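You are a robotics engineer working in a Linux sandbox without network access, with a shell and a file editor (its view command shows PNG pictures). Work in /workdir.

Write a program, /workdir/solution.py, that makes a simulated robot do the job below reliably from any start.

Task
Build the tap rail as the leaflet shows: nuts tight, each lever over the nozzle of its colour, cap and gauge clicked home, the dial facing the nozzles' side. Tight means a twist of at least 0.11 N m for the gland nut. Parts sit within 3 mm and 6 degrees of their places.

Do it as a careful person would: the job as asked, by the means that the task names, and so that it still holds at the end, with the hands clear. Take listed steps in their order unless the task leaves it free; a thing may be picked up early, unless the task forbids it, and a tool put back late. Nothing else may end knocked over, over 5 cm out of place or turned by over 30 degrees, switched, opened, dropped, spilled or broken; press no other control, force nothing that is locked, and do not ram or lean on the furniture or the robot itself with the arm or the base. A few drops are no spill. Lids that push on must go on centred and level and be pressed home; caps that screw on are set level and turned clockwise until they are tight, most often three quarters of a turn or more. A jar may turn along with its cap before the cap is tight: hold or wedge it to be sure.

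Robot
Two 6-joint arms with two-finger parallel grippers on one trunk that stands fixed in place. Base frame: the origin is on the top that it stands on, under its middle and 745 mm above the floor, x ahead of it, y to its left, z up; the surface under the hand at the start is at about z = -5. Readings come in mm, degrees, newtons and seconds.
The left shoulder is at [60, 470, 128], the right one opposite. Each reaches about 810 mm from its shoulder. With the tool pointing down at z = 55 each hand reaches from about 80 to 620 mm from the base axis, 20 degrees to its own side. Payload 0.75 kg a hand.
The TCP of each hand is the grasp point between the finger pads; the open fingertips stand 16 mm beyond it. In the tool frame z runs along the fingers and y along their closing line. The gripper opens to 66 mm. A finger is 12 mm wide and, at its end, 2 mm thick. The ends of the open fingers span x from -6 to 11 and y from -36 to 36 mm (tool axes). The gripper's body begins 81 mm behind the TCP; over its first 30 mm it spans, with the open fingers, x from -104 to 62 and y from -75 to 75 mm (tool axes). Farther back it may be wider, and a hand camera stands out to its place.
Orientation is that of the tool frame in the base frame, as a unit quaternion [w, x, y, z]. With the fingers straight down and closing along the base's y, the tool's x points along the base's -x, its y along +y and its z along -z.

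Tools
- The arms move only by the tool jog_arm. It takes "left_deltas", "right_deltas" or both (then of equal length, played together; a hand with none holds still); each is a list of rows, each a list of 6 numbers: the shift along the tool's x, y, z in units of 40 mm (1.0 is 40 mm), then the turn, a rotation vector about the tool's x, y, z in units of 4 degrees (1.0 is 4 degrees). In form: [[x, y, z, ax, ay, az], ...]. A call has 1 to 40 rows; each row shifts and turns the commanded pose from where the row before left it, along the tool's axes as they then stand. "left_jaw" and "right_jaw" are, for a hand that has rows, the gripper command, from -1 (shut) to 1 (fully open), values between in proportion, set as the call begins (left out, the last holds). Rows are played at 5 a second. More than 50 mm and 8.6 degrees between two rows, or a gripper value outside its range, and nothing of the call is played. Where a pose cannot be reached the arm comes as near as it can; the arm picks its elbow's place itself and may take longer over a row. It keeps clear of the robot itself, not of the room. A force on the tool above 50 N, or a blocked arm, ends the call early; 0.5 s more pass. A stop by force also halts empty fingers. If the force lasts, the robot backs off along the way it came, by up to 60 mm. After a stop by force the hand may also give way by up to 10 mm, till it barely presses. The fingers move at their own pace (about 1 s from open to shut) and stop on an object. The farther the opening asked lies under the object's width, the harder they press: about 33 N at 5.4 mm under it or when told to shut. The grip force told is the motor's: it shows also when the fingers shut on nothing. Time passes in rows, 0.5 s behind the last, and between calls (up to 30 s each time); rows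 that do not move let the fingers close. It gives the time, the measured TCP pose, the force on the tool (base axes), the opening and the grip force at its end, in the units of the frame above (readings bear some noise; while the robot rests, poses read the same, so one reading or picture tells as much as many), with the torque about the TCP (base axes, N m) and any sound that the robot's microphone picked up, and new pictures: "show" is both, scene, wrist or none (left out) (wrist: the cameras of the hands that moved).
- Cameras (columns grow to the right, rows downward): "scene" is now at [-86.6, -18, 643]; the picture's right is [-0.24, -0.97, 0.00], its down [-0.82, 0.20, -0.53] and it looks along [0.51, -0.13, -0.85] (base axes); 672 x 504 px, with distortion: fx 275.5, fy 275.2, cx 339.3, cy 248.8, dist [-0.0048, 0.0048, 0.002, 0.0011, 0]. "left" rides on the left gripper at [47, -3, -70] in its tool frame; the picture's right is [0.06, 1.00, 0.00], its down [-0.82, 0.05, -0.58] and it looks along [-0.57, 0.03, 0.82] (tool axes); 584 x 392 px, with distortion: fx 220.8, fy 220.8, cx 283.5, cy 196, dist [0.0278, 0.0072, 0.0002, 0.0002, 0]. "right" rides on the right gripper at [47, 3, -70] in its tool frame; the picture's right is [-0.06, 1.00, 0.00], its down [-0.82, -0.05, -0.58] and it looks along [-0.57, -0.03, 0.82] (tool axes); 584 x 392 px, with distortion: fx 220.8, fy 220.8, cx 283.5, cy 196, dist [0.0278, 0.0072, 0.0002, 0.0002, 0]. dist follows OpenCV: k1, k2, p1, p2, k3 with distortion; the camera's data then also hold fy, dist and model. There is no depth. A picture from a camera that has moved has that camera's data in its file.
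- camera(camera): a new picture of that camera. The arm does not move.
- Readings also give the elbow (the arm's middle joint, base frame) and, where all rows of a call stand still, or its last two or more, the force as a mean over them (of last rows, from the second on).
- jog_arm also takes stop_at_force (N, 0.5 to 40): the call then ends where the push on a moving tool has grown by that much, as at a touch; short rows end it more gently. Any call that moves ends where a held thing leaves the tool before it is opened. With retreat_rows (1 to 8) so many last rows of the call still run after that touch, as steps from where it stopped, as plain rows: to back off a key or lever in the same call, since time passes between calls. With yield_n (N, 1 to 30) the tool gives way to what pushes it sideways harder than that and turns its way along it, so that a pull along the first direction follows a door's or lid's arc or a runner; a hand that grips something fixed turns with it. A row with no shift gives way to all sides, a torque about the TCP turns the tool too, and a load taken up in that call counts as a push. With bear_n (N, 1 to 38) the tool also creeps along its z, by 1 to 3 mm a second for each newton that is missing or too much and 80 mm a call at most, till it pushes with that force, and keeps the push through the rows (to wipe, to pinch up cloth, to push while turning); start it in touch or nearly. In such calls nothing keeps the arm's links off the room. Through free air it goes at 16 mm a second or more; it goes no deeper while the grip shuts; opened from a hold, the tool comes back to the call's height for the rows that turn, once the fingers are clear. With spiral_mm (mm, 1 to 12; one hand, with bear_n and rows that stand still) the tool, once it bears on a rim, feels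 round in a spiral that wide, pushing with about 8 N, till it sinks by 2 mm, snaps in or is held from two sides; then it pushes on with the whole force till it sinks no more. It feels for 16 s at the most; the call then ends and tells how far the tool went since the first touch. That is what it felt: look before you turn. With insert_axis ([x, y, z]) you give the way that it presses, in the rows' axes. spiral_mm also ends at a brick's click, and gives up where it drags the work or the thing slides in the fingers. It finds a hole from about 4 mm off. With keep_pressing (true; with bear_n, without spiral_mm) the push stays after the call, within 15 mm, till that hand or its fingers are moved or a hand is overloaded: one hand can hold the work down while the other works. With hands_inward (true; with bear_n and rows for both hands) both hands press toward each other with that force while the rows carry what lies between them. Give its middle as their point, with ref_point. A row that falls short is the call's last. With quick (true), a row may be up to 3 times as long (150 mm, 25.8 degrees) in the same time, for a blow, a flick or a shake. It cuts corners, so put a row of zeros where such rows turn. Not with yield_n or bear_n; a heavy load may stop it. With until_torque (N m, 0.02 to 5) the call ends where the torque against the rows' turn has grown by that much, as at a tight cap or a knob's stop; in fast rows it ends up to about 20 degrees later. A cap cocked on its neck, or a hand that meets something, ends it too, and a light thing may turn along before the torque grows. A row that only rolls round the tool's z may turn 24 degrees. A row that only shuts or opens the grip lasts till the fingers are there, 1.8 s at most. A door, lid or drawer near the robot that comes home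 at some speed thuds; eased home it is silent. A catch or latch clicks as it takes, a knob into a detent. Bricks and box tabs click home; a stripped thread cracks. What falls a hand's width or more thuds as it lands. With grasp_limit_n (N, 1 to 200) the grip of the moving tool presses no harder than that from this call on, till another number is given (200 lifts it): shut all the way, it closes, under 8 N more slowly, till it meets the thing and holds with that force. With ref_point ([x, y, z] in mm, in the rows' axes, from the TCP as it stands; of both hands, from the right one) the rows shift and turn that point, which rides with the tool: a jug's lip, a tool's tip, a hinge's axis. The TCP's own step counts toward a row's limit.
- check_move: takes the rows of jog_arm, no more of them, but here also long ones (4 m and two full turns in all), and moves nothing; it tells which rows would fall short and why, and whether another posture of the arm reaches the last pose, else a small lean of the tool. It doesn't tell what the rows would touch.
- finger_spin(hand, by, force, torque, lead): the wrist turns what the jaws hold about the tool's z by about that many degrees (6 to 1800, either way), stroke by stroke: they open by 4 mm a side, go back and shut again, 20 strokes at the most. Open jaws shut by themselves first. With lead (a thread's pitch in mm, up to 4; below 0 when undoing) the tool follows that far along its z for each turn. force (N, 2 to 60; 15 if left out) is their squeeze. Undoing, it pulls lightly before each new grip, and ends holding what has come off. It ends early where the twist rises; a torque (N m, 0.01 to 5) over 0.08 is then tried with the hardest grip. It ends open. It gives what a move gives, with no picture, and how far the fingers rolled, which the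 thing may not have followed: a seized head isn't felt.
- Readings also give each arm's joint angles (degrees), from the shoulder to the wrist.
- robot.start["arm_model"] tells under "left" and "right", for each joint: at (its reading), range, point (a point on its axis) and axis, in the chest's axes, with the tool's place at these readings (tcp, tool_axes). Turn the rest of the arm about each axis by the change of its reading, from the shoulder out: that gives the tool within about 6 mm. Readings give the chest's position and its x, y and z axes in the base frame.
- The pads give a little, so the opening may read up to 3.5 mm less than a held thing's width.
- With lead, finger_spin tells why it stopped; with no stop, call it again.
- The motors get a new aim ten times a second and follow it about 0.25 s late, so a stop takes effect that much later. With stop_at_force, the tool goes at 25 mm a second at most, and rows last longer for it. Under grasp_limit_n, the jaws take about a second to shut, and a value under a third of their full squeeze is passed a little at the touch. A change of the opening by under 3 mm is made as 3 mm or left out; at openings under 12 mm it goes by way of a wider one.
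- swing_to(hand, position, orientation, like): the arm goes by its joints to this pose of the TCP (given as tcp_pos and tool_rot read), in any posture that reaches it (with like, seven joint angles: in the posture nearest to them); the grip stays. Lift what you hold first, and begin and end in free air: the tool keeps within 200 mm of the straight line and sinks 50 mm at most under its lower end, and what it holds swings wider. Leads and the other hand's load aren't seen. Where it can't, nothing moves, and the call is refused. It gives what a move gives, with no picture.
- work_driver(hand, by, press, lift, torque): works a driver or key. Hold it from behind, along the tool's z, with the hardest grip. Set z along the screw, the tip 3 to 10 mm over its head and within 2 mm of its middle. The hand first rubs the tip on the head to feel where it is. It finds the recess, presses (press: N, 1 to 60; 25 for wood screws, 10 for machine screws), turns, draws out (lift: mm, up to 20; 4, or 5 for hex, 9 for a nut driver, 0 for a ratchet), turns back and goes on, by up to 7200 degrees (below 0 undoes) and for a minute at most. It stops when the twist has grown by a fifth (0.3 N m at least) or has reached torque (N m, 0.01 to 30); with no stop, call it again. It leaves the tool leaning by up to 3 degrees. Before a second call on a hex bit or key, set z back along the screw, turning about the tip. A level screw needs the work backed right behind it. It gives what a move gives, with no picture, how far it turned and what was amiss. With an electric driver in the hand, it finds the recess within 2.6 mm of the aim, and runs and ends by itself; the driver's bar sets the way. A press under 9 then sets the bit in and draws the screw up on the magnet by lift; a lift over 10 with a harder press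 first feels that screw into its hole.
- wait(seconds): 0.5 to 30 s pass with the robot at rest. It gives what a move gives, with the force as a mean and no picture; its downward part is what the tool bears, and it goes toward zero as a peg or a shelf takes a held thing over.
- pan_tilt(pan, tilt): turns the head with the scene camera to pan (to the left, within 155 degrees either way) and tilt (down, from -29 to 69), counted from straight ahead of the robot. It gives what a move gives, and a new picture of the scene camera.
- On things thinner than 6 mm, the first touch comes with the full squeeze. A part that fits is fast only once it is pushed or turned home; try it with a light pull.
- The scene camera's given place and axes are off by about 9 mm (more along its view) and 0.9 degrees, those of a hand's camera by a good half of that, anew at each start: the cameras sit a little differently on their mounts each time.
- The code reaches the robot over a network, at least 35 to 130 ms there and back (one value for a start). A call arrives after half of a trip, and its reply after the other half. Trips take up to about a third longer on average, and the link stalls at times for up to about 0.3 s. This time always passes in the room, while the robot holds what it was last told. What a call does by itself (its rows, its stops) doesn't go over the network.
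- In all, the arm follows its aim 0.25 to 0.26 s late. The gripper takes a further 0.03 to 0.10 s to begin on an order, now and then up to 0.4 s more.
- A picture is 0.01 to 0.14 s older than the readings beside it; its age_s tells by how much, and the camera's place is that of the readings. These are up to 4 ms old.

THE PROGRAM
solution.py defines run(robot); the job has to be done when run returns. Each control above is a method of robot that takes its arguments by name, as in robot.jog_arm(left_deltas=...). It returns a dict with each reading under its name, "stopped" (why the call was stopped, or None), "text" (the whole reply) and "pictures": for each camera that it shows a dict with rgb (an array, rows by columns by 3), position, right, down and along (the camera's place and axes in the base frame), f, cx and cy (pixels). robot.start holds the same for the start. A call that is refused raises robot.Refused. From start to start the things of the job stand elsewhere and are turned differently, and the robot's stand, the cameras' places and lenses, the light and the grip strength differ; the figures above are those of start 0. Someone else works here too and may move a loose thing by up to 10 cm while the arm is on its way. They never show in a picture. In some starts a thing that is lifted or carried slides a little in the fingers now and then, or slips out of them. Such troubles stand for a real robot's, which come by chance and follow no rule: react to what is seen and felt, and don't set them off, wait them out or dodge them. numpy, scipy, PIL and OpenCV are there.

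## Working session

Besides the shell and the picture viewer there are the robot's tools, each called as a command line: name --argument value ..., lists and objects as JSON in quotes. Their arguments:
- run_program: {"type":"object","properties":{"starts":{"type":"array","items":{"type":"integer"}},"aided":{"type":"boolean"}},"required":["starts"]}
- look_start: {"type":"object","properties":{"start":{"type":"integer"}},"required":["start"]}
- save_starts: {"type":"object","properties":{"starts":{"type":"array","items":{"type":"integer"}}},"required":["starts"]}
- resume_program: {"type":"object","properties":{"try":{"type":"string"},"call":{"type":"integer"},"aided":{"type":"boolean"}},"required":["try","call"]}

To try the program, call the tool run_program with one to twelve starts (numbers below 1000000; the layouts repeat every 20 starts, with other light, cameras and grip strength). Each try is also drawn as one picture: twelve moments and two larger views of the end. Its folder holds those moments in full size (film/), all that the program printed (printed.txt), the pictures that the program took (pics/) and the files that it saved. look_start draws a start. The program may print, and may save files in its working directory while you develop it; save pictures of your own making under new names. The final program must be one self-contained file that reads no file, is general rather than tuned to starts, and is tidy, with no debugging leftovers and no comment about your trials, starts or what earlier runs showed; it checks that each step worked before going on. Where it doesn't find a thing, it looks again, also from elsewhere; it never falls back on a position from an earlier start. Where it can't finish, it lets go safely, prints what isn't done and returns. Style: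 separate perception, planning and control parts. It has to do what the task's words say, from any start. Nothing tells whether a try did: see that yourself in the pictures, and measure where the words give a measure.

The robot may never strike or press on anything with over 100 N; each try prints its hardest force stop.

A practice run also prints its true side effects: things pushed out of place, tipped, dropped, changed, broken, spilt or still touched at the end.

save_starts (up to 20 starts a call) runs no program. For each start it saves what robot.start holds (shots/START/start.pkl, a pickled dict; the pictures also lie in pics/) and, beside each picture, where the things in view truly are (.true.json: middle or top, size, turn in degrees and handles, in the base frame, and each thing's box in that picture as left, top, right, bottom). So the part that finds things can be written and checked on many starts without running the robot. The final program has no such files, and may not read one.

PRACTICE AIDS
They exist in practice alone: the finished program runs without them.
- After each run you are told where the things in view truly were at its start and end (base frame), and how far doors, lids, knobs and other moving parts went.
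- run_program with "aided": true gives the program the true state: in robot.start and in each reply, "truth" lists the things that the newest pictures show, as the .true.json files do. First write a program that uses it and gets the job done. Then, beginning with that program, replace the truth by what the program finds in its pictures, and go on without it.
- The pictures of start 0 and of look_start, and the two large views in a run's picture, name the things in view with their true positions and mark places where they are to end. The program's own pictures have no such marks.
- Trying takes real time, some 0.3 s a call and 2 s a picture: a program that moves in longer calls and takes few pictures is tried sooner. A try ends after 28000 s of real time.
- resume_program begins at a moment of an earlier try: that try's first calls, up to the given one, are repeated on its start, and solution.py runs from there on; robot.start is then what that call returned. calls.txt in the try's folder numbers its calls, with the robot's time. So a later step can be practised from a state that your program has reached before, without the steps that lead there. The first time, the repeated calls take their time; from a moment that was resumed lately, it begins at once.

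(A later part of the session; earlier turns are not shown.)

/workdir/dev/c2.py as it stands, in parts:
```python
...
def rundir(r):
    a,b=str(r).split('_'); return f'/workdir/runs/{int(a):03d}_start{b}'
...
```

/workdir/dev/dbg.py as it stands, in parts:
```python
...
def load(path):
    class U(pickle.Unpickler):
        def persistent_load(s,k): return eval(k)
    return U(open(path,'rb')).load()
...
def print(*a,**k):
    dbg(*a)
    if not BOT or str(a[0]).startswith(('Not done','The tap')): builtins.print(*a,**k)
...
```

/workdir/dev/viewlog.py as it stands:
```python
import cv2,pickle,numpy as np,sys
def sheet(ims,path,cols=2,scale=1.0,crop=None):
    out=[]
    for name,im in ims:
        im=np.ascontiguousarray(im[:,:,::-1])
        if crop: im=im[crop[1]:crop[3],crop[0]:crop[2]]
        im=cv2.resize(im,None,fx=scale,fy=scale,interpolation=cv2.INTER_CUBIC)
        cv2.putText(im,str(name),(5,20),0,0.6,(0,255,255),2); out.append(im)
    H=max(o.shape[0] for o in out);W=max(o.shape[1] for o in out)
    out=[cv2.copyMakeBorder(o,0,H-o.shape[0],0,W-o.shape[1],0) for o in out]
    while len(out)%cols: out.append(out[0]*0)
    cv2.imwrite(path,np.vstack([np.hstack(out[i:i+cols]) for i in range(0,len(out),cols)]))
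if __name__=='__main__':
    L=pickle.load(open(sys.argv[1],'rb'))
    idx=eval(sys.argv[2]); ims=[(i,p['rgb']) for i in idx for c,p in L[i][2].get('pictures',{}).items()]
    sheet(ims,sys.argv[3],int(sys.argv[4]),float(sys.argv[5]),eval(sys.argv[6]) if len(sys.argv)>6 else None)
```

```bash
cd /workdir/dev; cat j1.py; grep -n "swing" ../runs/030_start19/calls.txt; grep "  !" ../runs/030_start19/log.txt | cut -c1-150;  python - <<'EOF'
from c2 import *
np.set_printoptions(suppress=True,linewidth=220,precision=1)
J=np.load(rundir('30_19')+'/jlog.npy')
for sg in (1,):
  K=J[(J[:,1]==sg)&(J[:,2]>=5)]
  for x in K:
    if x[0]>395: print(int(x[0]),int(x[2]),'q',x[9:15].round(),'err',x[21:27])
EOF
```

```text
import numpy as np,sys,glob,re
sys.path.insert(0,'/workdir')
import solution as S
np.set_printoptions(suppress=True,linewidth=220,precision=2)
for d in sorted(glob.glob('/workdir/runs/%03d_start*'%int(sys.argv[1]))):
  J=np.load(d+'/jlog.npy')
  stops=[int(l.split()[0]) for l in open(d+'/log.txt') if '  ! ' in l and ('stopped' in l or 'out of reach' in l)]
  for sign in(1,-1):
    A=J[J[:,1]==sign]; lk=S.Linkage('right' if sign==1 else 'left')
    st=[n for n in stops if n in A[:,0]]
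    print(d[-10:],sign,'stops',st[:8])
    edges=[0]+st+[1e9]
    for lo,hi in zip(edges,edges[1:]):
      m=(A[:,0]>lo)&(A[:,0]<hi)
      if m.sum()<25: continue
      out=[]
      mv=np.r_[np.zeros((1,6)),np.diff(A[:,9:15],axis=0)]
      for j in range(6):
        s=''
        for w in(1,-1):
          k=m&(A[:,15+j]*w>.99)&(mv[:,j]*w>.15)&(np.abs(A[:,35])<6)
          e=(A[k,21+j]-A[k,27+j])
          s+=f'{np.median(e):5.2f}±{1.48*np.median(np.abs(e-np.median(e))):.2f} ' if k.sum()>2 else '    -      '
        out.append(s)
      print(f'  {lo:4d}','|'.join(out))
1:1 0.8 s swing_to
3:3 3.7 s swing_to
225:225 481.8 s swing_to
330:330 669.4 s swing_to
405:405 786.7 s swing_to
422:422 813.8 s swing_to
189   ! jog_arm stopped in row 9 (right hand): the torque grew by the amount asked; the commanded pose is now the measured one
314   ! jog_arm stopped in row 16 (left hand): the torque grew by the amount asked; the commanded pose is now the measured one
386   ! jog_arm stopped in row 13 (left hand): the torque grew by the amount asked; the commanded pose is now the measured one
401   ! jog_arm stopped in row 1 (left hand): the held thing left the tool; the commanded pose is now the measured one
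412   ! jog_arm stopped in row 3 (left hand): the torque grew by the amount asked; the commanded pose is now the measured one
631   ! jog_arm heard: snap
425 26 q [  37.   -7.  125.    1.   60. -145.] err [-0.4  0.4 -0.8 -0.1  0.4 -0.4]
426 6 q [  38.   -2.  128.    0.   52. -144.] err [-0.2  0.5 -1.  -0.1  0.5  0.2]
430 5 q [  38.    2.  131.    1.   47. -144.] err [-0.1  0.7 -0.6  0.3  0.8 -0.4]
431 7 q [  38.   -5.  125.    1.   60. -144.] err [-0.2  0.5 -0.7  0.4  1.1 -0.5]
432 17 q [ 69.  29.  70.   1.  78. -21.] err [-0.2  0.8 -1.6  0.1  0.9 -0.3]
446 8 q [ 67.  29.  62.   2.  88. -26.] err [-0.4  0.6 -1.4  0.2  0.9 -0.4]
447 5 q [ 68.  15.  84.  -0.  65. -25.] err [-0.4  0.3 -0.9  0.1  0.4 -0.2]
448 15 q [ 19. -28. 106.  -0. 100.  21.] err [ 0.   0.8 -0.4  0.  -0.2 -0.3]
465 17 q [ 25.  -5. 123.  -0.  61. -82.] err [-0.2  0.8 -0.9  0.1  0.5 -0.1]
466 6 q [ 25.  -0. 127.  -0.  53. -82.] err [-0.3  0.7 -0.9 -0.1  0.4 -0.2]
470 5 q [ 25.   3. 129.  -0.  47. -82.] err [-0.2  0.7 -0.6  0.5  0.8 -0.6]
471 7 q [ 25.  -4. 124.  -1.  60. -82.] err [-0.3  0.8 -1.   0.2  1.3 -0.3]
472 14 q [ 62.  37.  56.   1.  84. -34.] err [-0.2  0.3 -1.1  0.3  0.8 -0.2]
485 8 q [ 61.  38.  45.   3.  94. -32.] err [-0.4  0.  -1.1  0.1  0.6 -0.2]
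486 5 q [ 62.  21.  75.   0.  68. -32.] err [-0.4  0.1 -0.6  0.3  0.5 -0.3]
487 15 q [ 19. -28. 106.  -0. 101.  21.] err [-0.2  0.9 -0.9 -0.1  0.2 -0.4]
490 12 q [ 43.  17.  94. -10.  63.  67.] err [-0.1  0.5 -0.5  0.1 -0.  -0.2]
491 6 q [ 42.  21.  97. -10.  57.  67.] err [-0.2  0.2 -0.7  0.2  0.3 -0.7]
495 5 q [41. 24. 98. -9. 53. 66.] err [-0.3  0.5 -0.7  0.9  1.  -0.9]
496 7 q [41. 18. 93. -8. 63. 65.] err [-0.4  0.4 -1.   0.7  1.4 -0.5]
497 20 q [ 54.  42.  48.   7.  81. -43.] err [-0.4  0.5 -0.9  0.2  0.5 -0.5]
514 8 q [ 53.  40.  40.   8.  90. -41.] err [-0.5  0.7 -2.1  0.2  1.2 -0.2]
516 10 q [ 44.  35.  52.  24.  81. -10.] err [-0.2  1.  -2.  -0.3  1.2  0.4]
517 13 q [ 19. -28. 106.   0. 101.  20.] err [-0.3  0.6 -0.8  0.1  0.2 -0.6]
520 22 q [ 53.  26.  59.   1.  81. -90.] err [-0.4  0.5 -1.2  0.3  0.7 -0.4]
521 15 q [55. 20. 69.  0. 77.  2.] err [-0.5  0.2 -0.9  0.1  0.5 -0.4]
522 14 q [ 64.  38.  37.  -0. 103.  94.] err [-0.4  0.4 -1.2  0.   0.6 -0.4]
523 5 q [58. 25. 62. -0. 80. 95.] err [-0.5  0.8 -1.8  0.2  1.  -0.2]
524 8 q [44. 23. 81.  0. 74. 93.] err [-0.3  0.3 -1.   0.2  0.2 -0.5]
525 17 q [ 45.  37.  62.  -3.  89. -13.] err [-0.4  0.8 -1.7  0.1  1.  -0.4]
526 6 q [ 45.  38.  70.  -2.  80. -12.] err [-0.2  0.6 -1.6  0.2  0.9 -0.5]
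530 5 q [ 44.  39.  72.  -1.  78. -13.] err [-0.3  0.7 -1.3  0.7  1.4 -0.5]
531 7 q [ 44.  36.  67.  -1.  87. -13.] err [-0.4  1.1 -1.9  0.6  1.9 -0.4]
532 24 q [ 54.  41.  49.   6.  81. 142.] err [-0.4  0.9 -1.9  0.1  1.  -0.5]
545 8 q [ 53.  42.  37.   8.  93. 140.] err [-0.3  0.6 -2.8  0.1  1.5  0.1]
546 11 q [53. 15. 89.  1. 45. 90.] err [-0.4  0.4 -1.1  0.2  0.6 -0.4]
547 15 q [ 44.  35.  55.  25.  79. -11.] err [-0.4  1.  -1.9 -0.   1.2  0.2]
548 13 q [ 19. -27. 106.   0. 100.  21.] err [-0.1  1.4 -1.3  0.1 -0.1  0. ]
551 21 q [ 49.  33.  47.  -0.  99. -90.] err [-0.3  0.4 -0.9 -0.1  0.3 -0.2]
552 14 q [55. 20. 70.  0. 77.  2.] err [-0.4  0.3 -1.1  0.1  0.5 -0.2]
553 14 q [ 64.  37.  38.  -0. 103.  94.] err [-0.3  0.9 -1.9 -0.   0.9 -0.7]
554 5 q [67. 30. 52. -0. 84. 95.] err [-0.4  0.6 -1.7  0.2  0.9 -0.2]
555 6 q [57. 24. 63. -0. 79. 95.] err [-0.5  0.3 -1.2  0.1  0.6 -0.3]
556 7 q [47. 51. 32.  0. 96. 94.] err [-0.2  1.8 -3.8  0.2  2.  -0.2]
557 26 q [  24.   43.   75.   59.   72. -116.] err [-0.2  0.6 -1.2 -0.4  0.2  0.4]
558 6 q [  28.   48.   70.   59.   72. -115.] err [-0.1  0.6 -1.7 -0.5  0.4  1. ]
563 7 q [  30.   50.   70.   62.   70. -115.] err [-0.1  1.  -1.9 -0.2  2.   2.3]
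564 7 q [  30.   44.   69.   60.   74. -109.] err [-0.2  1.1 -1.9  0.2  2.1  2. ]
565 25 q [  83.   26.   90.  -28.   31. -134.] err [-0.1 -0.1 -0.2  0.2  0.1 -0.6]
566 6 q [  83.   32.   92.  -34.   25. -126.] err [-0.2  0.  -0.4  0.7 -0.  -0.9]
574 8 q [  85.   21.  100.  -32.   28. -127.] err [-0.7 -0.3  0.   0.7 -0.3 -1.2]
575 40 q [ 19. -28. 106.  -0. 101.  21.] err [-0.3  0.9 -1.2 -0.1  0.2 -0.4]
625 15 q [ 74.  24.  74.  -0.  81. 151.] err [-0.6  0.2 -0.5 -0.1  0.2 -0.7]
626 6 q [ 74.  26.  79.  -1.  74. 151.] err [-0.5 -0.1 -0.1 -0.  -0.2 -0.6]
636 8 q [ 73.  24.  71.   1.  84. 150.] err [-0.4 -0.1 -0.4  0.1  0.1 -0.5]
637 27 q [ 22.   2.  93.  -0.  83. -91.] err [-0.3  0.6 -0.7 -0.1  0.  -0.2]
638 7 q [  8.  26.  59.  -0.  94. -90.] err [-0.3  1.1 -1.8  0.   0.8 -0.1]
639 13 q [24. -3. 99. -0. 82.  2.] err [-0.4  0.6 -0.7  0.  -0.3 -0.5]
640 6 q [29. 15. 75. -0. 88.  2.] err [-0.1  0.6 -0.9 -0.   0.2 -0.1]
641 15 q [31. 19. 69. -0. 91. 95.] err [-0.3  0.8 -1.3 -0.1  0.6 -0.3]
642 7 q [21. 11. 99. -0. 68. 94.] err [ 0.1  0.6 -1.3 -0.1  0.6 -0.3]
643 27 q [ 22.   2.  93.  -0.  84. -91.] err [-0.2  0.8 -1.2 -0.1  0.5 -0.3]
644 6 q [  9.  10.  82.  -0.  86. -90.] err [-0.4  0.7 -1.1  0.   0.3 -0.3]
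645 14 q [ 13.  -7. 103.  -0.  82.   2.] err [-0.1  0.8 -0.9 -0.   0.  -0.4]
646 13 q [31. 19. 69. -0. 90. 95.] err [-0.2  0.6 -1.  -0.1  0.4 -0.3]
647 7 q [ 19.  11. 100.  -0.  68.  94.] err [-0.1  0.5 -0.9 -0.2  0.2 -0.2]
648 27 q [ 21.   2.  93.   0.  84. -91.] err [-0.3  0.8 -1.1  0.1  0.1 -0.3]
649 6 q [  9.  11.  82.  -0.  86. -90.] err [-0.1  0.9 -1.  -0.1  0.  -0.2]
650 14 q [ 13.  -6. 103.   0.  82.   1.] err [-0.3  1.  -1.2  0.1  0.3 -0.7]
651 13 q [31. 19. 69.  0. 91. 95.] err [-0.2  0.8 -1.2  0.1  0.6 -0.3]
652 7 q [ 20.  11. 100.  -0.  68.  93.] err [ 0.1  0.5 -0.9 -0.   0.2 -0.3]
653 27 q [ 22.   2.  93.  -0.  84. -90.] err [-0.   0.6 -0.8  0.   0.1  0.2]
654 6 q [  9.  10.  82.  -0.  86. -90.] err [ 0.2  0.7 -0.9 -0.1  0.2 -0.1]
655 14 q [ 13.  -7. 103.  -0.  82.   2.] err [ 0.   0.8 -0.8 -0.  -0.1  0.1]
656 13 q [31. 19. 69.  0. 91. 95.] err [-0.2  1.  -1.6  0.2  0.8 -0.3]
657 7 q [ 20.  11. 100.  -0.  68.  94.] err [ 0.2  0.3 -0.8 -0.1  0.1 -0.1]
658 27 q [ 22.   2.  93.   0.  84. -90.] err [-0.1  0.9 -0.9  0.1  0.1 -0.1]
659 6 q [  9.  11.  82.  -0.  86. -90.] err [ 0.1  0.9 -1.1 -0.1  0.1 -0.1]
660 14 q [ 13.  -7. 103.   0.  82.   2.] err [-0.1  0.5 -0.5  0.1 -0.2 -0.3]
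661 13 q [32. 19. 69. -0. 90. 95.] err [ 0.1  0.6 -1.  -0.1  0.4  0. ]
662 7 q [ 20.  11. 100.   0.  68.  93.] err [-0.1  0.3 -0.7  0.1  0.2 -0.6]
663 27 q [ 22.   2.  93.  -0.  84. -91.] err [-0.1  0.6 -0.9  0.   0.2 -0.1]
664 6 q [  9.  10.  82.  -0.  86. -90.] err [ 0.3  0.6 -0.6 -0.1 -0.1  0.3]
665 14 q [ 13.  -7. 103.   0.  82.   1.] err [-0.   0.9 -0.8  0.1 -0.2 -0.6]
666 13 q [32. 19. 70.  0. 90. 95.] err [-0.   0.5 -0.7  0.2  0.2 -0.5]
667 7 q [ 20.  11. 100.  -0.  68.  93.] err [ 0.1  0.5 -1.   0.   0.2 -0.4]
668 27 q [ 22.   2.  93.   0.  84. -90.] err [-0.   0.6 -0.7  0.2  0.1  0. ]
669 6 q [  9.  11.  82.  -0.  86. -90.] err [ 0.1  0.9 -0.8 -0.1  0.  -0.2]
670 14 q [ 13.  -7. 104.   0.  82.   2.] err [ 0.1  0.5 -0.3  0.1 -0.4 -0.3]
671 13 q [32. 19. 69.  0. 90. 95.] err [ 0.   0.8 -1.   0.1  0.3 -0. ]
672 7 q [ 20.  11. 100.   0.  67.  93.] err [ 0.   0.6 -0.6  0.1 -0.2 -0.7]
673 27 q [ 22.   2.  93.   0.  84. -91.] err [-0.1  0.7 -0.7  0.2  0.1 -0.3]
674 6 q [  9.  10.  82.  -0.  86. -90.] err [ 0.2  0.7 -0.5  0.  -0.2 -0.2]
675 14 q [ 13.  -7. 104.   0.  82.   2.] err [ 0.1  0.5 -0.3  0.1 -0.3 -0.2]
676 13 q [32. 19. 70.  0. 90. 95.] err [ 0.1  0.7 -0.7  0.1  0.  -0.2]
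677 7 q [ 20.  11. 100.   0.  67.  94.] err [ 0.4  0.4 -0.6  0.1 -0.1 -0.2]
678 27 q [ 22.   2.  94.   0.  83. -91.] err [-0.   0.6 -0.3  0.1 -0.3 -0.1]
679 6 q [  9.  10.  82.  -0.  86. -90.] err [ 0.3  0.7 -0.5 -0.1 -0.2 -0. ]
680 14 q [ 13.  -7. 103.   0.  82.   2.] err [ 0.   0.9 -0.5  0.2 -0.3 -0.3]
681 13 q [32. 19. 69.  0. 90. 95.] err [-0.   0.7 -0.9  0.3  0.4 -0.3]
682 7 q [ 20.  11. 100.   0.  67.  93.] err [ 0.2  0.8 -0.8  0.1 -0.  -0.3]
683 12 q [ 66.   2. 110.   2.  37.  88.] err [ 0.   0.2 -0.2  0.6 -0.1 -0.8]
684 5 q [ 59.   8. 102.   3.  39.  85.] err [-0.3  0.5 -0.6  1.   0.3 -1.3]
685 5 q [54. 15. 92.  2. 42. 83.] err [-0.1  0.4 -0.5  0.5  0.4 -0.8]
686 10 q [ 73.   4. 115.   3.  29.  79.] err [ 0.2  0.4 -0.4  0.5 -0.2 -0.4]
687 19 q [ 22.   2.  94.   0.  83. -91.] err [ 0.1  0.7 -0.5  0.4 -0.1 -0.3]
688 6 q [  9.  11.  82.   0.  86. -90.] err [ 0.2  1.  -0.8  0.1  0.   0.1]
689 14 q [ 14.  -7. 104.   0.  81.   2.] err [ 0.2  0.7 -0.4  0.2 -0.7 -0.4]
690 13 q [32. 19. 70.  0. 90. 95.] err [-0.1  0.7 -0.8  0.2  0.1 -0.3]
691 7 q [ 20.  11. 100.   0.  68.  93.] err [ 0.2  0.6 -0.7  0.3  0.1 -0.6]
692 27 q [ 22.   1.  94.   0.  83. -90.] err [ 0.   0.4 -0.1  0.3 -0.4 -0.1]
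693 6 q [  9.  10.  83.   0.  86. -90.] err [ 0.2  0.5 -0.   0.2 -0.4 -0.3]
694 14 q [ 13.  -7. 104.   0.  82.   2.] err [ 0.1  0.4 -0.1  0.2 -0.6 -0.5]
695 13 q [32. 19. 70.  0. 90. 95.] err [ 0.3  0.2  0.1  0.1 -0.3 -0.4]
696 7 q [ 20.  11. 101.   0.  67.  93.] err [ 0.2  0.4  0.1  0.3 -0.9 -0.6]
697 27 q [ 22.   1.  94.   0.  83. -91.] err [ 0.1  0.5 -0.1  0.2 -0.3 -0.6]
698 6 q [  9.  10.  83.   0.  86. -90.] err [ 0.4  0.4  0.2  0.1 -0.6 -0.2]
699 14 q [ 13.  -7. 104.   0.  82.   1.] err [ 0.1  0.6 -0.2  0.3 -0.6 -0.7]
700 13 q [32. 19. 70.  0. 90. 94.] err [ 0.   0.3  0.1  0.4 -0.4 -0.7]
701 7 q [ 20.  11. 100.   0.  67.  93.] err [ 0.4  0.5 -0.5  0.3 -0.3 -0.5]
702 27 q [ 22.   2.  94.   0.  83. -91.] err [ 0.1  0.6 -0.4  0.5 -0.1 -0.6]
703 6 q [  9.  10.  83.   0.  86. -91.] err [ 0.   0.5 -0.   0.4 -0.3 -0.6]
704 14 q [ 13.  -7. 104.   0.  81.   1.] err [-0.1  0.4  0.2  0.3 -0.9 -0.9]
705 13 q [32. 19. 70.  0. 90. 94.] err [ 0.1  0.3  0.   0.4 -0.3 -0.7]
706 7 q [ 20.  11. 100.   0.  67.  93.] err [ 0.4  0.3 -0.4  0.3 -0.2 -0.6]
707 27 q [ 22.   1.  94.   0.  83. -91.] err [ 0.   0.4  0.2  0.4 -0.6 -0.5]
708 6 q [  9.  10.  83.   0.  86. -91.] err [ 0.4  0.5 -0.1  0.2 -0.4 -0.4]
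709 14 q [ 13.  -7. 104.   0.  81.   1.] err [-0.   0.5  0.2  0.3 -0.8 -1.2]
710 13 q [32. 19. 71.  0. 89. 94.] err [ 0.2  0.2  0.4  0.3 -0.7 -0.6]
711 7 q [ 20.  11. 100.   0.  67.  93.] err [ 0.4  0.4 -0.3  0.4 -0.4 -0.8]
712 27 q [ 22.   1.  94.   0.  83. -91.] err [ 0.2  0.2  0.2  0.4 -0.6 -0.9]
713 6 q [  9.  11.  82.   0.  86. -90.] err [ 0.4  0.9 -0.6  0.3  0.  -0.3]
714 14 q [ 14.  -7. 104.   0.  81.   1.] err [ 0.1  0.4  0.5  0.3 -1.  -1. ]
715 13 q [32. 19. 71.  0. 89. 94.] err [ 0.2  0.2  0.3  0.3 -0.5 -0.7]
716 7 q [ 20.  11. 101.   0.  67.  93.] err [ 0.5  0.4  0.1  0.4 -1.  -0.8]
717 27 q [ 22.   1.  94.   0.  83. -91.] err [ 0.   0.4  0.1  0.5 -0.6 -0.8]
718 6 q [  9.  10.  83.   0.  85. -91.] err [ 0.2  0.3  0.5  0.3 -0.9 -0.8]
719 14 q [ 13.  -7. 104.   0.  81.   1.] err [ 0.   0.5  0.2  0.4 -0.9 -0.9]
720 13 q [32. 18. 71.  0. 89. 95.] err [ 0.4 -0.1  0.8  0.4 -0.8 -0.5]
721 7 q [ 20.  11. 100.   0.  67.  93.] err [ 0.5  0.5 -0.3  0.5 -0.5 -1.1]
722 27 q [ 22.   1.  94.   0.  83. -91.] err [ 0.1  0.2  0.3  0.5 -0.6 -1. ]
723 6 q [  9.  10.  83.   0.  85. -91.] err [ 0.3  0.5  0.4  0.3 -0.9 -0.8]
724 14 q [ 13.  -7. 105.   0.  81.   1.] err [-0.1  0.4  0.6  0.4 -1.2 -1.3]
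725 13 q [32. 18. 71.  0. 89. 94.] err [ 0.4 -0.1  0.7  0.4 -0.6 -0.9]
726 7 q [ 20.  11. 100.   1.  67.  92.] err [ 0.3  0.5 -0.2  0.6 -0.3 -1.3]
727 27 q [ 22.   1.  95.   0.  83. -92.] err [ 0.1  0.2  0.5  0.5 -0.8 -1.2]
728 6 q [  9.  10.  83.   0.  86. -91.] err [ 0.3  0.8 -0.1  0.5 -0.3 -0.9]
729 14 q [ 13.  -7. 104.   0.  81.   1.] err [-0.1  0.5  0.2  0.4 -0.9 -1.5]
730 13 q [32. 18. 71.  0. 89. 94.] err [ 0.4  0.2  0.5  0.5 -0.7 -1. ]
731 7 q [ 20.  11. 101.   1.  67.  92.] err [ 0.3  0.1  0.4  0.7 -0.8 -1.4]
732 27 q [ 22.   1.  95.   0.  83. -92.] err [ 0.3  0.1  0.6  0.5 -0.9 -1.3]
733 6 q [  9.  10.  84.   0.  85. -91.] err [ 0.3  0.2  0.9  0.5 -1.1 -0.9]
734 14 q [ 13.  -7. 105.   1.  81.   1.] err [ 0.1  0.3  0.7  0.5 -1.3 -1.3]
735 13 q [32. 18. 71.  0. 89. 94.] err [ 0.3 -0.1  1.1  0.5 -1.1 -1.1]
736 7 q [ 20.  11. 101.   0.  66.  93.] err [ 0.7  0.4  0.3  0.5 -1.  -0.9]
737 12 q [ 18. -28. 108.   1.  99.  19.] err [-1.3  0.1  1.   0.6 -1.1 -2.4]
```

```bash
cd /workdir && wc -l src/*.py && cat src/00_head.py src/10_geometry.py src/27_kinds.py
```

```text
    10 src/00_head.py
    82 src/10_geometry.py
   127 src/20_shape.py
   163 src/25_models.py
   111 src/27_kinds.py
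   102 src/30_linkage.py
   260 src/40_view.py
   112 src/45_survey.py
   112 src/50_bench.py
   219 src/55_parts.py
    75 src/60_paths.py
   171 src/65_grips.py
   195 src/70_arm.py
   260 src/80_crew.py
   336 src/85_hands.py
   195 src/90_job.py
  2530 total
import collections
import contextlib
import copy
import itertools
import math

import cv2
import numpy as np
from scipy.spatial import cKDTree
from scipy.spatial.transform import Rotation
# ----------------------------------------------------------------------------
# Geometry. Lengths are in mm, angles in degrees, poses are 4 x 4 matrices.
# ----------------------------------------------------------------------------

X, Y, Z = np.eye(3)


def unit(v):
    v = np.asarray(v, float)
    return v / np.maximum(np.linalg.norm(v, axis=-1, keepdims=True), 1e-12)


def rotation(vector):
    """Rotation matrix of a rotation vector in degrees."""
    return cv2.Rodrigues(np.radians(np.asarray(vector, float)))[0]


def rotation_vector(matrix):
    return Rotation.from_matrix(matrix[:3, :3]).as_rotvec(degrees=True)


def pose(position=(0, 0, 0), matrix=None):
    result = np.eye(4)
    result[:3, 3] = position
    if matrix is not None:
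        result[:3, :3] = matrix
    return result


def shift(x, y, z):
    return pose((x, y, z))


def turn(axis, angle):
    return pose(matrix=rotation(np.asarray(axis, float) * angle))


def inverse(p):
    return np.linalg.inv(p)


def apply(p, points):
    return np.asarray(points, float) @ p[:3, :3].T + p[:3, 3]


def nudge(p, step):
    """The pose shifted by step[:3] and turned about its own origin by step[3:]."""
    return pose(p[:3, 3] + step[:3], rotation(step[3:]) @ p[:3, :3])


def difference(p, reference):
    """The step that nudges reference onto p."""
    return np.r_[p[:3, 3] - reference[:3, 3], rotation_vector(p[:3, :3] @ reference[:3, :3].T)]


def angle_between(a, b):
    return math.degrees(math.acos(float(np.clip(unit(a) @ unit(b), -1, 1))))


def alignment(a, b):
    """The smallest rotation that takes direction a to direction b."""
    axis = np.cross(a, b)
    if np.linalg.norm(axis) < 1e-9:
        axis = np.cross(a, X if abs(unit(a)[0]) < 0.9 else Y)
    return rotation(unit(axis) * angle_between(a, b))


def heading(direction):
    return math.degrees(math.atan2(direction[1], direction[0]))


def wrap(angle, period=360.0):
    return (angle + period / 2) % period - period / 2


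def distance(a, b):
    return float(np.linalg.norm(np.asarray(a, float) - np.asarray(b, float)))


def level(p, z=0.0):
    """The upright pose at height z with the same place and heading."""
    return pose((*p[:2, 3], z), rotation(Z * heading(p[:3, 0])))


# Where a part can be pinched: a closing line of None is any line across its axis. The depths say
# how far the fingertips may reach beyond the point, the best first. A rough hold only serves to
# carry the part to another place on the table.
Hold = collections.namedtuple("Hold", "point closing width depths rough", defaults=[False])


class Kind:
    """A sort of part.

    hue is that of its colour (None for grey). rests are the turns in which it lies on a level
    floor, the most useful first, and leans those in which it may lean on something. In its twin
    poses it is the same as before; after one of its mix_ups, each a pivot and a turn, it only
    looks much the same.
    """

    def __init__(self, name, shape, hue, rests, leans, twins, mix_ups, holds):
        self.name, self.shape, self.hue, self.twins, self.holds = name, shape, hue, twins, holds
        self.rests, self.leans = ([pose(matrix=rotation(v)) for v in turns] for turns in (rests, leans))
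        self.round = holds[0].closing is None
        self.middle = (shape.points.min(0) + shape.points.max(0)) / 2
        self.radius = np.linalg.norm(shape.points - self.middle, axis=1).max()
        self.mix_ups = mix_ups + [(self.middle, 25 * axis) for axis in (X, -X, Y, -Y)]
        lattice = self.middle + np.array(list(itertools.product(range(-39, 40, 3), repeat=3)))
        core = lattice[shape.clearance(lattice) < -2]
        self.core = core[::1 + 2 * (len(core) // 400)]

    def standing(self, attitude, spot):
        """The pose with that attitude whose bulk is over spot and whose lowest point is level with it."""
        turned = pose(matrix=attitude[:3, :3])
        foot = np.r_[apply(turned, self.core).mean(0)[:2], apply(turned, self.shape.points)[:, 2].min()]
        return pose(spot - foot) @ turned

    def settled(self, place):
        """The pose tipped about its middle into the nearest of the rests."""
        up = place[2, :3]
        spins = [turn(Z, 90 - heading(up))] if self.round else self.twins
        nearest = max(((rest @ spin)[2, :3] for rest in self.rests for spin in spins), key=up.dot)
        return place @ pose(self.middle, alignment(nearest, up)) @ pose(-self.middle)


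def yaws(step):
    return [turn(Z, angle) for angle in range(0, 360, step)]


def lever_kind(colour, hue):
    return Kind(f"{colour} lever", LEVER, hue,
                rests=[(0, 0, 0), (4, 90, 4)], leans=[(18, 0, 0), (-18, 0, 0), (0, 35, 0), (0, -35, 0)],
                twins=[np.eye(4), shift(0, 0, 14) @ turn(Y, 180)],
                mix_ups=[((0, -18, 7), v) for v in (180 * Z, 90 * Y, 50 * Y, -50 * Y)],
                holds=[Hold((0, 0, 7), X, 19.9, (5.5, 3.5, 2)), Hold((0, -29, 7), X, 12.6, (5.5, 3), True),
                       Hold((0, -14, 7), Z, 14, (6, 3), True), Hold((0, -18, 7), Y, 55.6, (4, 2), True)])


RAIL, LEVER = rail_shape(), lever_shape()
OVERTURNS = [180 * X, 90 * X, -90 * X, 90 * Y, -90 * Y]
PLUG = Kind("taper plug", plug_shape(), 63,
            rests=[(0, 0, 0), (86.5, 0, 0)], leans=[(62, 0, 0), (105, 0, 0)], twins=yaws(180),
            mix_ups=[((0, 0, 24), v) for v in (180 * X, 30 * Z, 60 * Z, 90 * Z, 120 * Z, 150 * Z)],
            holds=[Hold((0, 0, 36), None, 12, (9, 7, 5, 3.5)), Hold((0, 0, 18), None, 20, (7, 4), True),
                   Hold((0, 0, 27.5), Z, 55, (4, 2), True)])
NUT = Kind("gland nut", nut_shape(), None,
           rests=[(0, 0, 0), (90, 0, 0), (180, 0, 0)], leans=[(27, 0, 0), (55, 0, 0)], twins=yaws(15),
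           mix_ups=[((0, 0, 7), 180 * X)], holds=[Hold((0, 0, 7), None, 36, (5.5, 3.5, 2))])
CAP = Kind("blanking cap", cap_shape(), 37,
           rests=[(0, 0, 0), (90, 0, 0), (180, 0, 0)], leans=[(35, 0, 0)], twins=yaws(15),
           mix_ups=[((0, 0, 10), v) for v in OVERTURNS], holds=[Hold((0, 0, 9), None, 22.2, (6, 4, 2.5))])
GAUGE = Kind("pressure gauge", gauge_shape(), 66,
             rests=[(90, 0, 0), (-90, 0, 0)], leans=[(72, 0, 0), (108, 0, 0), (88, 16, -16), (88, -16, 16)],
             twins=[np.eye(4)], mix_ups=[((0, 0, 51.5), v) for v in [180 * Z, *np.outer(range(10, 360, 20), Y)]],
             holds=[Hold((0, 0, 51.5), X, 48.5, (7, 5, 3)), Hold((0, 0, 60), Y, 22, (9,))])
LEVERS = [lever_kind("red", 7), lever_kind("yellow", 80), lever_kind("blue", -125)]
KIT = collections.Counter([PLUG, NUT] * len(BOSSES) + LEVERS + [CAP, GAUGE])


class Part:
    """A part and its pose. While it is held it has a hold, and a grasp: its pose in the tool's frame."""

    def __init__(self, kind, place):
        self.kind, self.shape, self.pose = kind, kind.shape, place
        self.grasp, self.hold, self.seat = None, None, None
        self.fast, self.adjustments, self.sunk = False, 0, 0.0

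    @property
    def middle(self):
        return apply(self.pose, self.kind.core).mean(0)


class Seat:
    """A place on a landmark that takes a part from above.

    A part that is more than its play off the middle is stopped at the height rim; else it sinks to home.
    """

    def __init__(self, kind, base, x, y, rim, home, play):
        self.kind, self.base, self.x, self.y, self.rim, self.home, self.play = kind, base, x, y, rim, home, play
        self.droop = shift(0, 0.7, 0.7) @ turn(X, 5.3) if kind in LEVERS else np.eye(4)

    def pose(self, yaw=0.0):
        return self.base.pose @ shift(self.x, self.y, self.home) @ turn(Z, yaw)

    def holds(self, part):
        """Whether a part is down in the seat, and upright."""
        error = self.error(part)
        return error[2] < 3.5 and np.linalg.norm(error[3:5]) < 9

    def error(self, part):
        """The shift and turn by which a part, or the nearest of its twins, is off the seat."""
        errors = [difference(inverse(self.pose()) @ part.pose @ twin, np.eye(4)) for twin in self.kind.twins]
        return min(errors, key=lambda error: np.linalg.norm(error[3:]))
```

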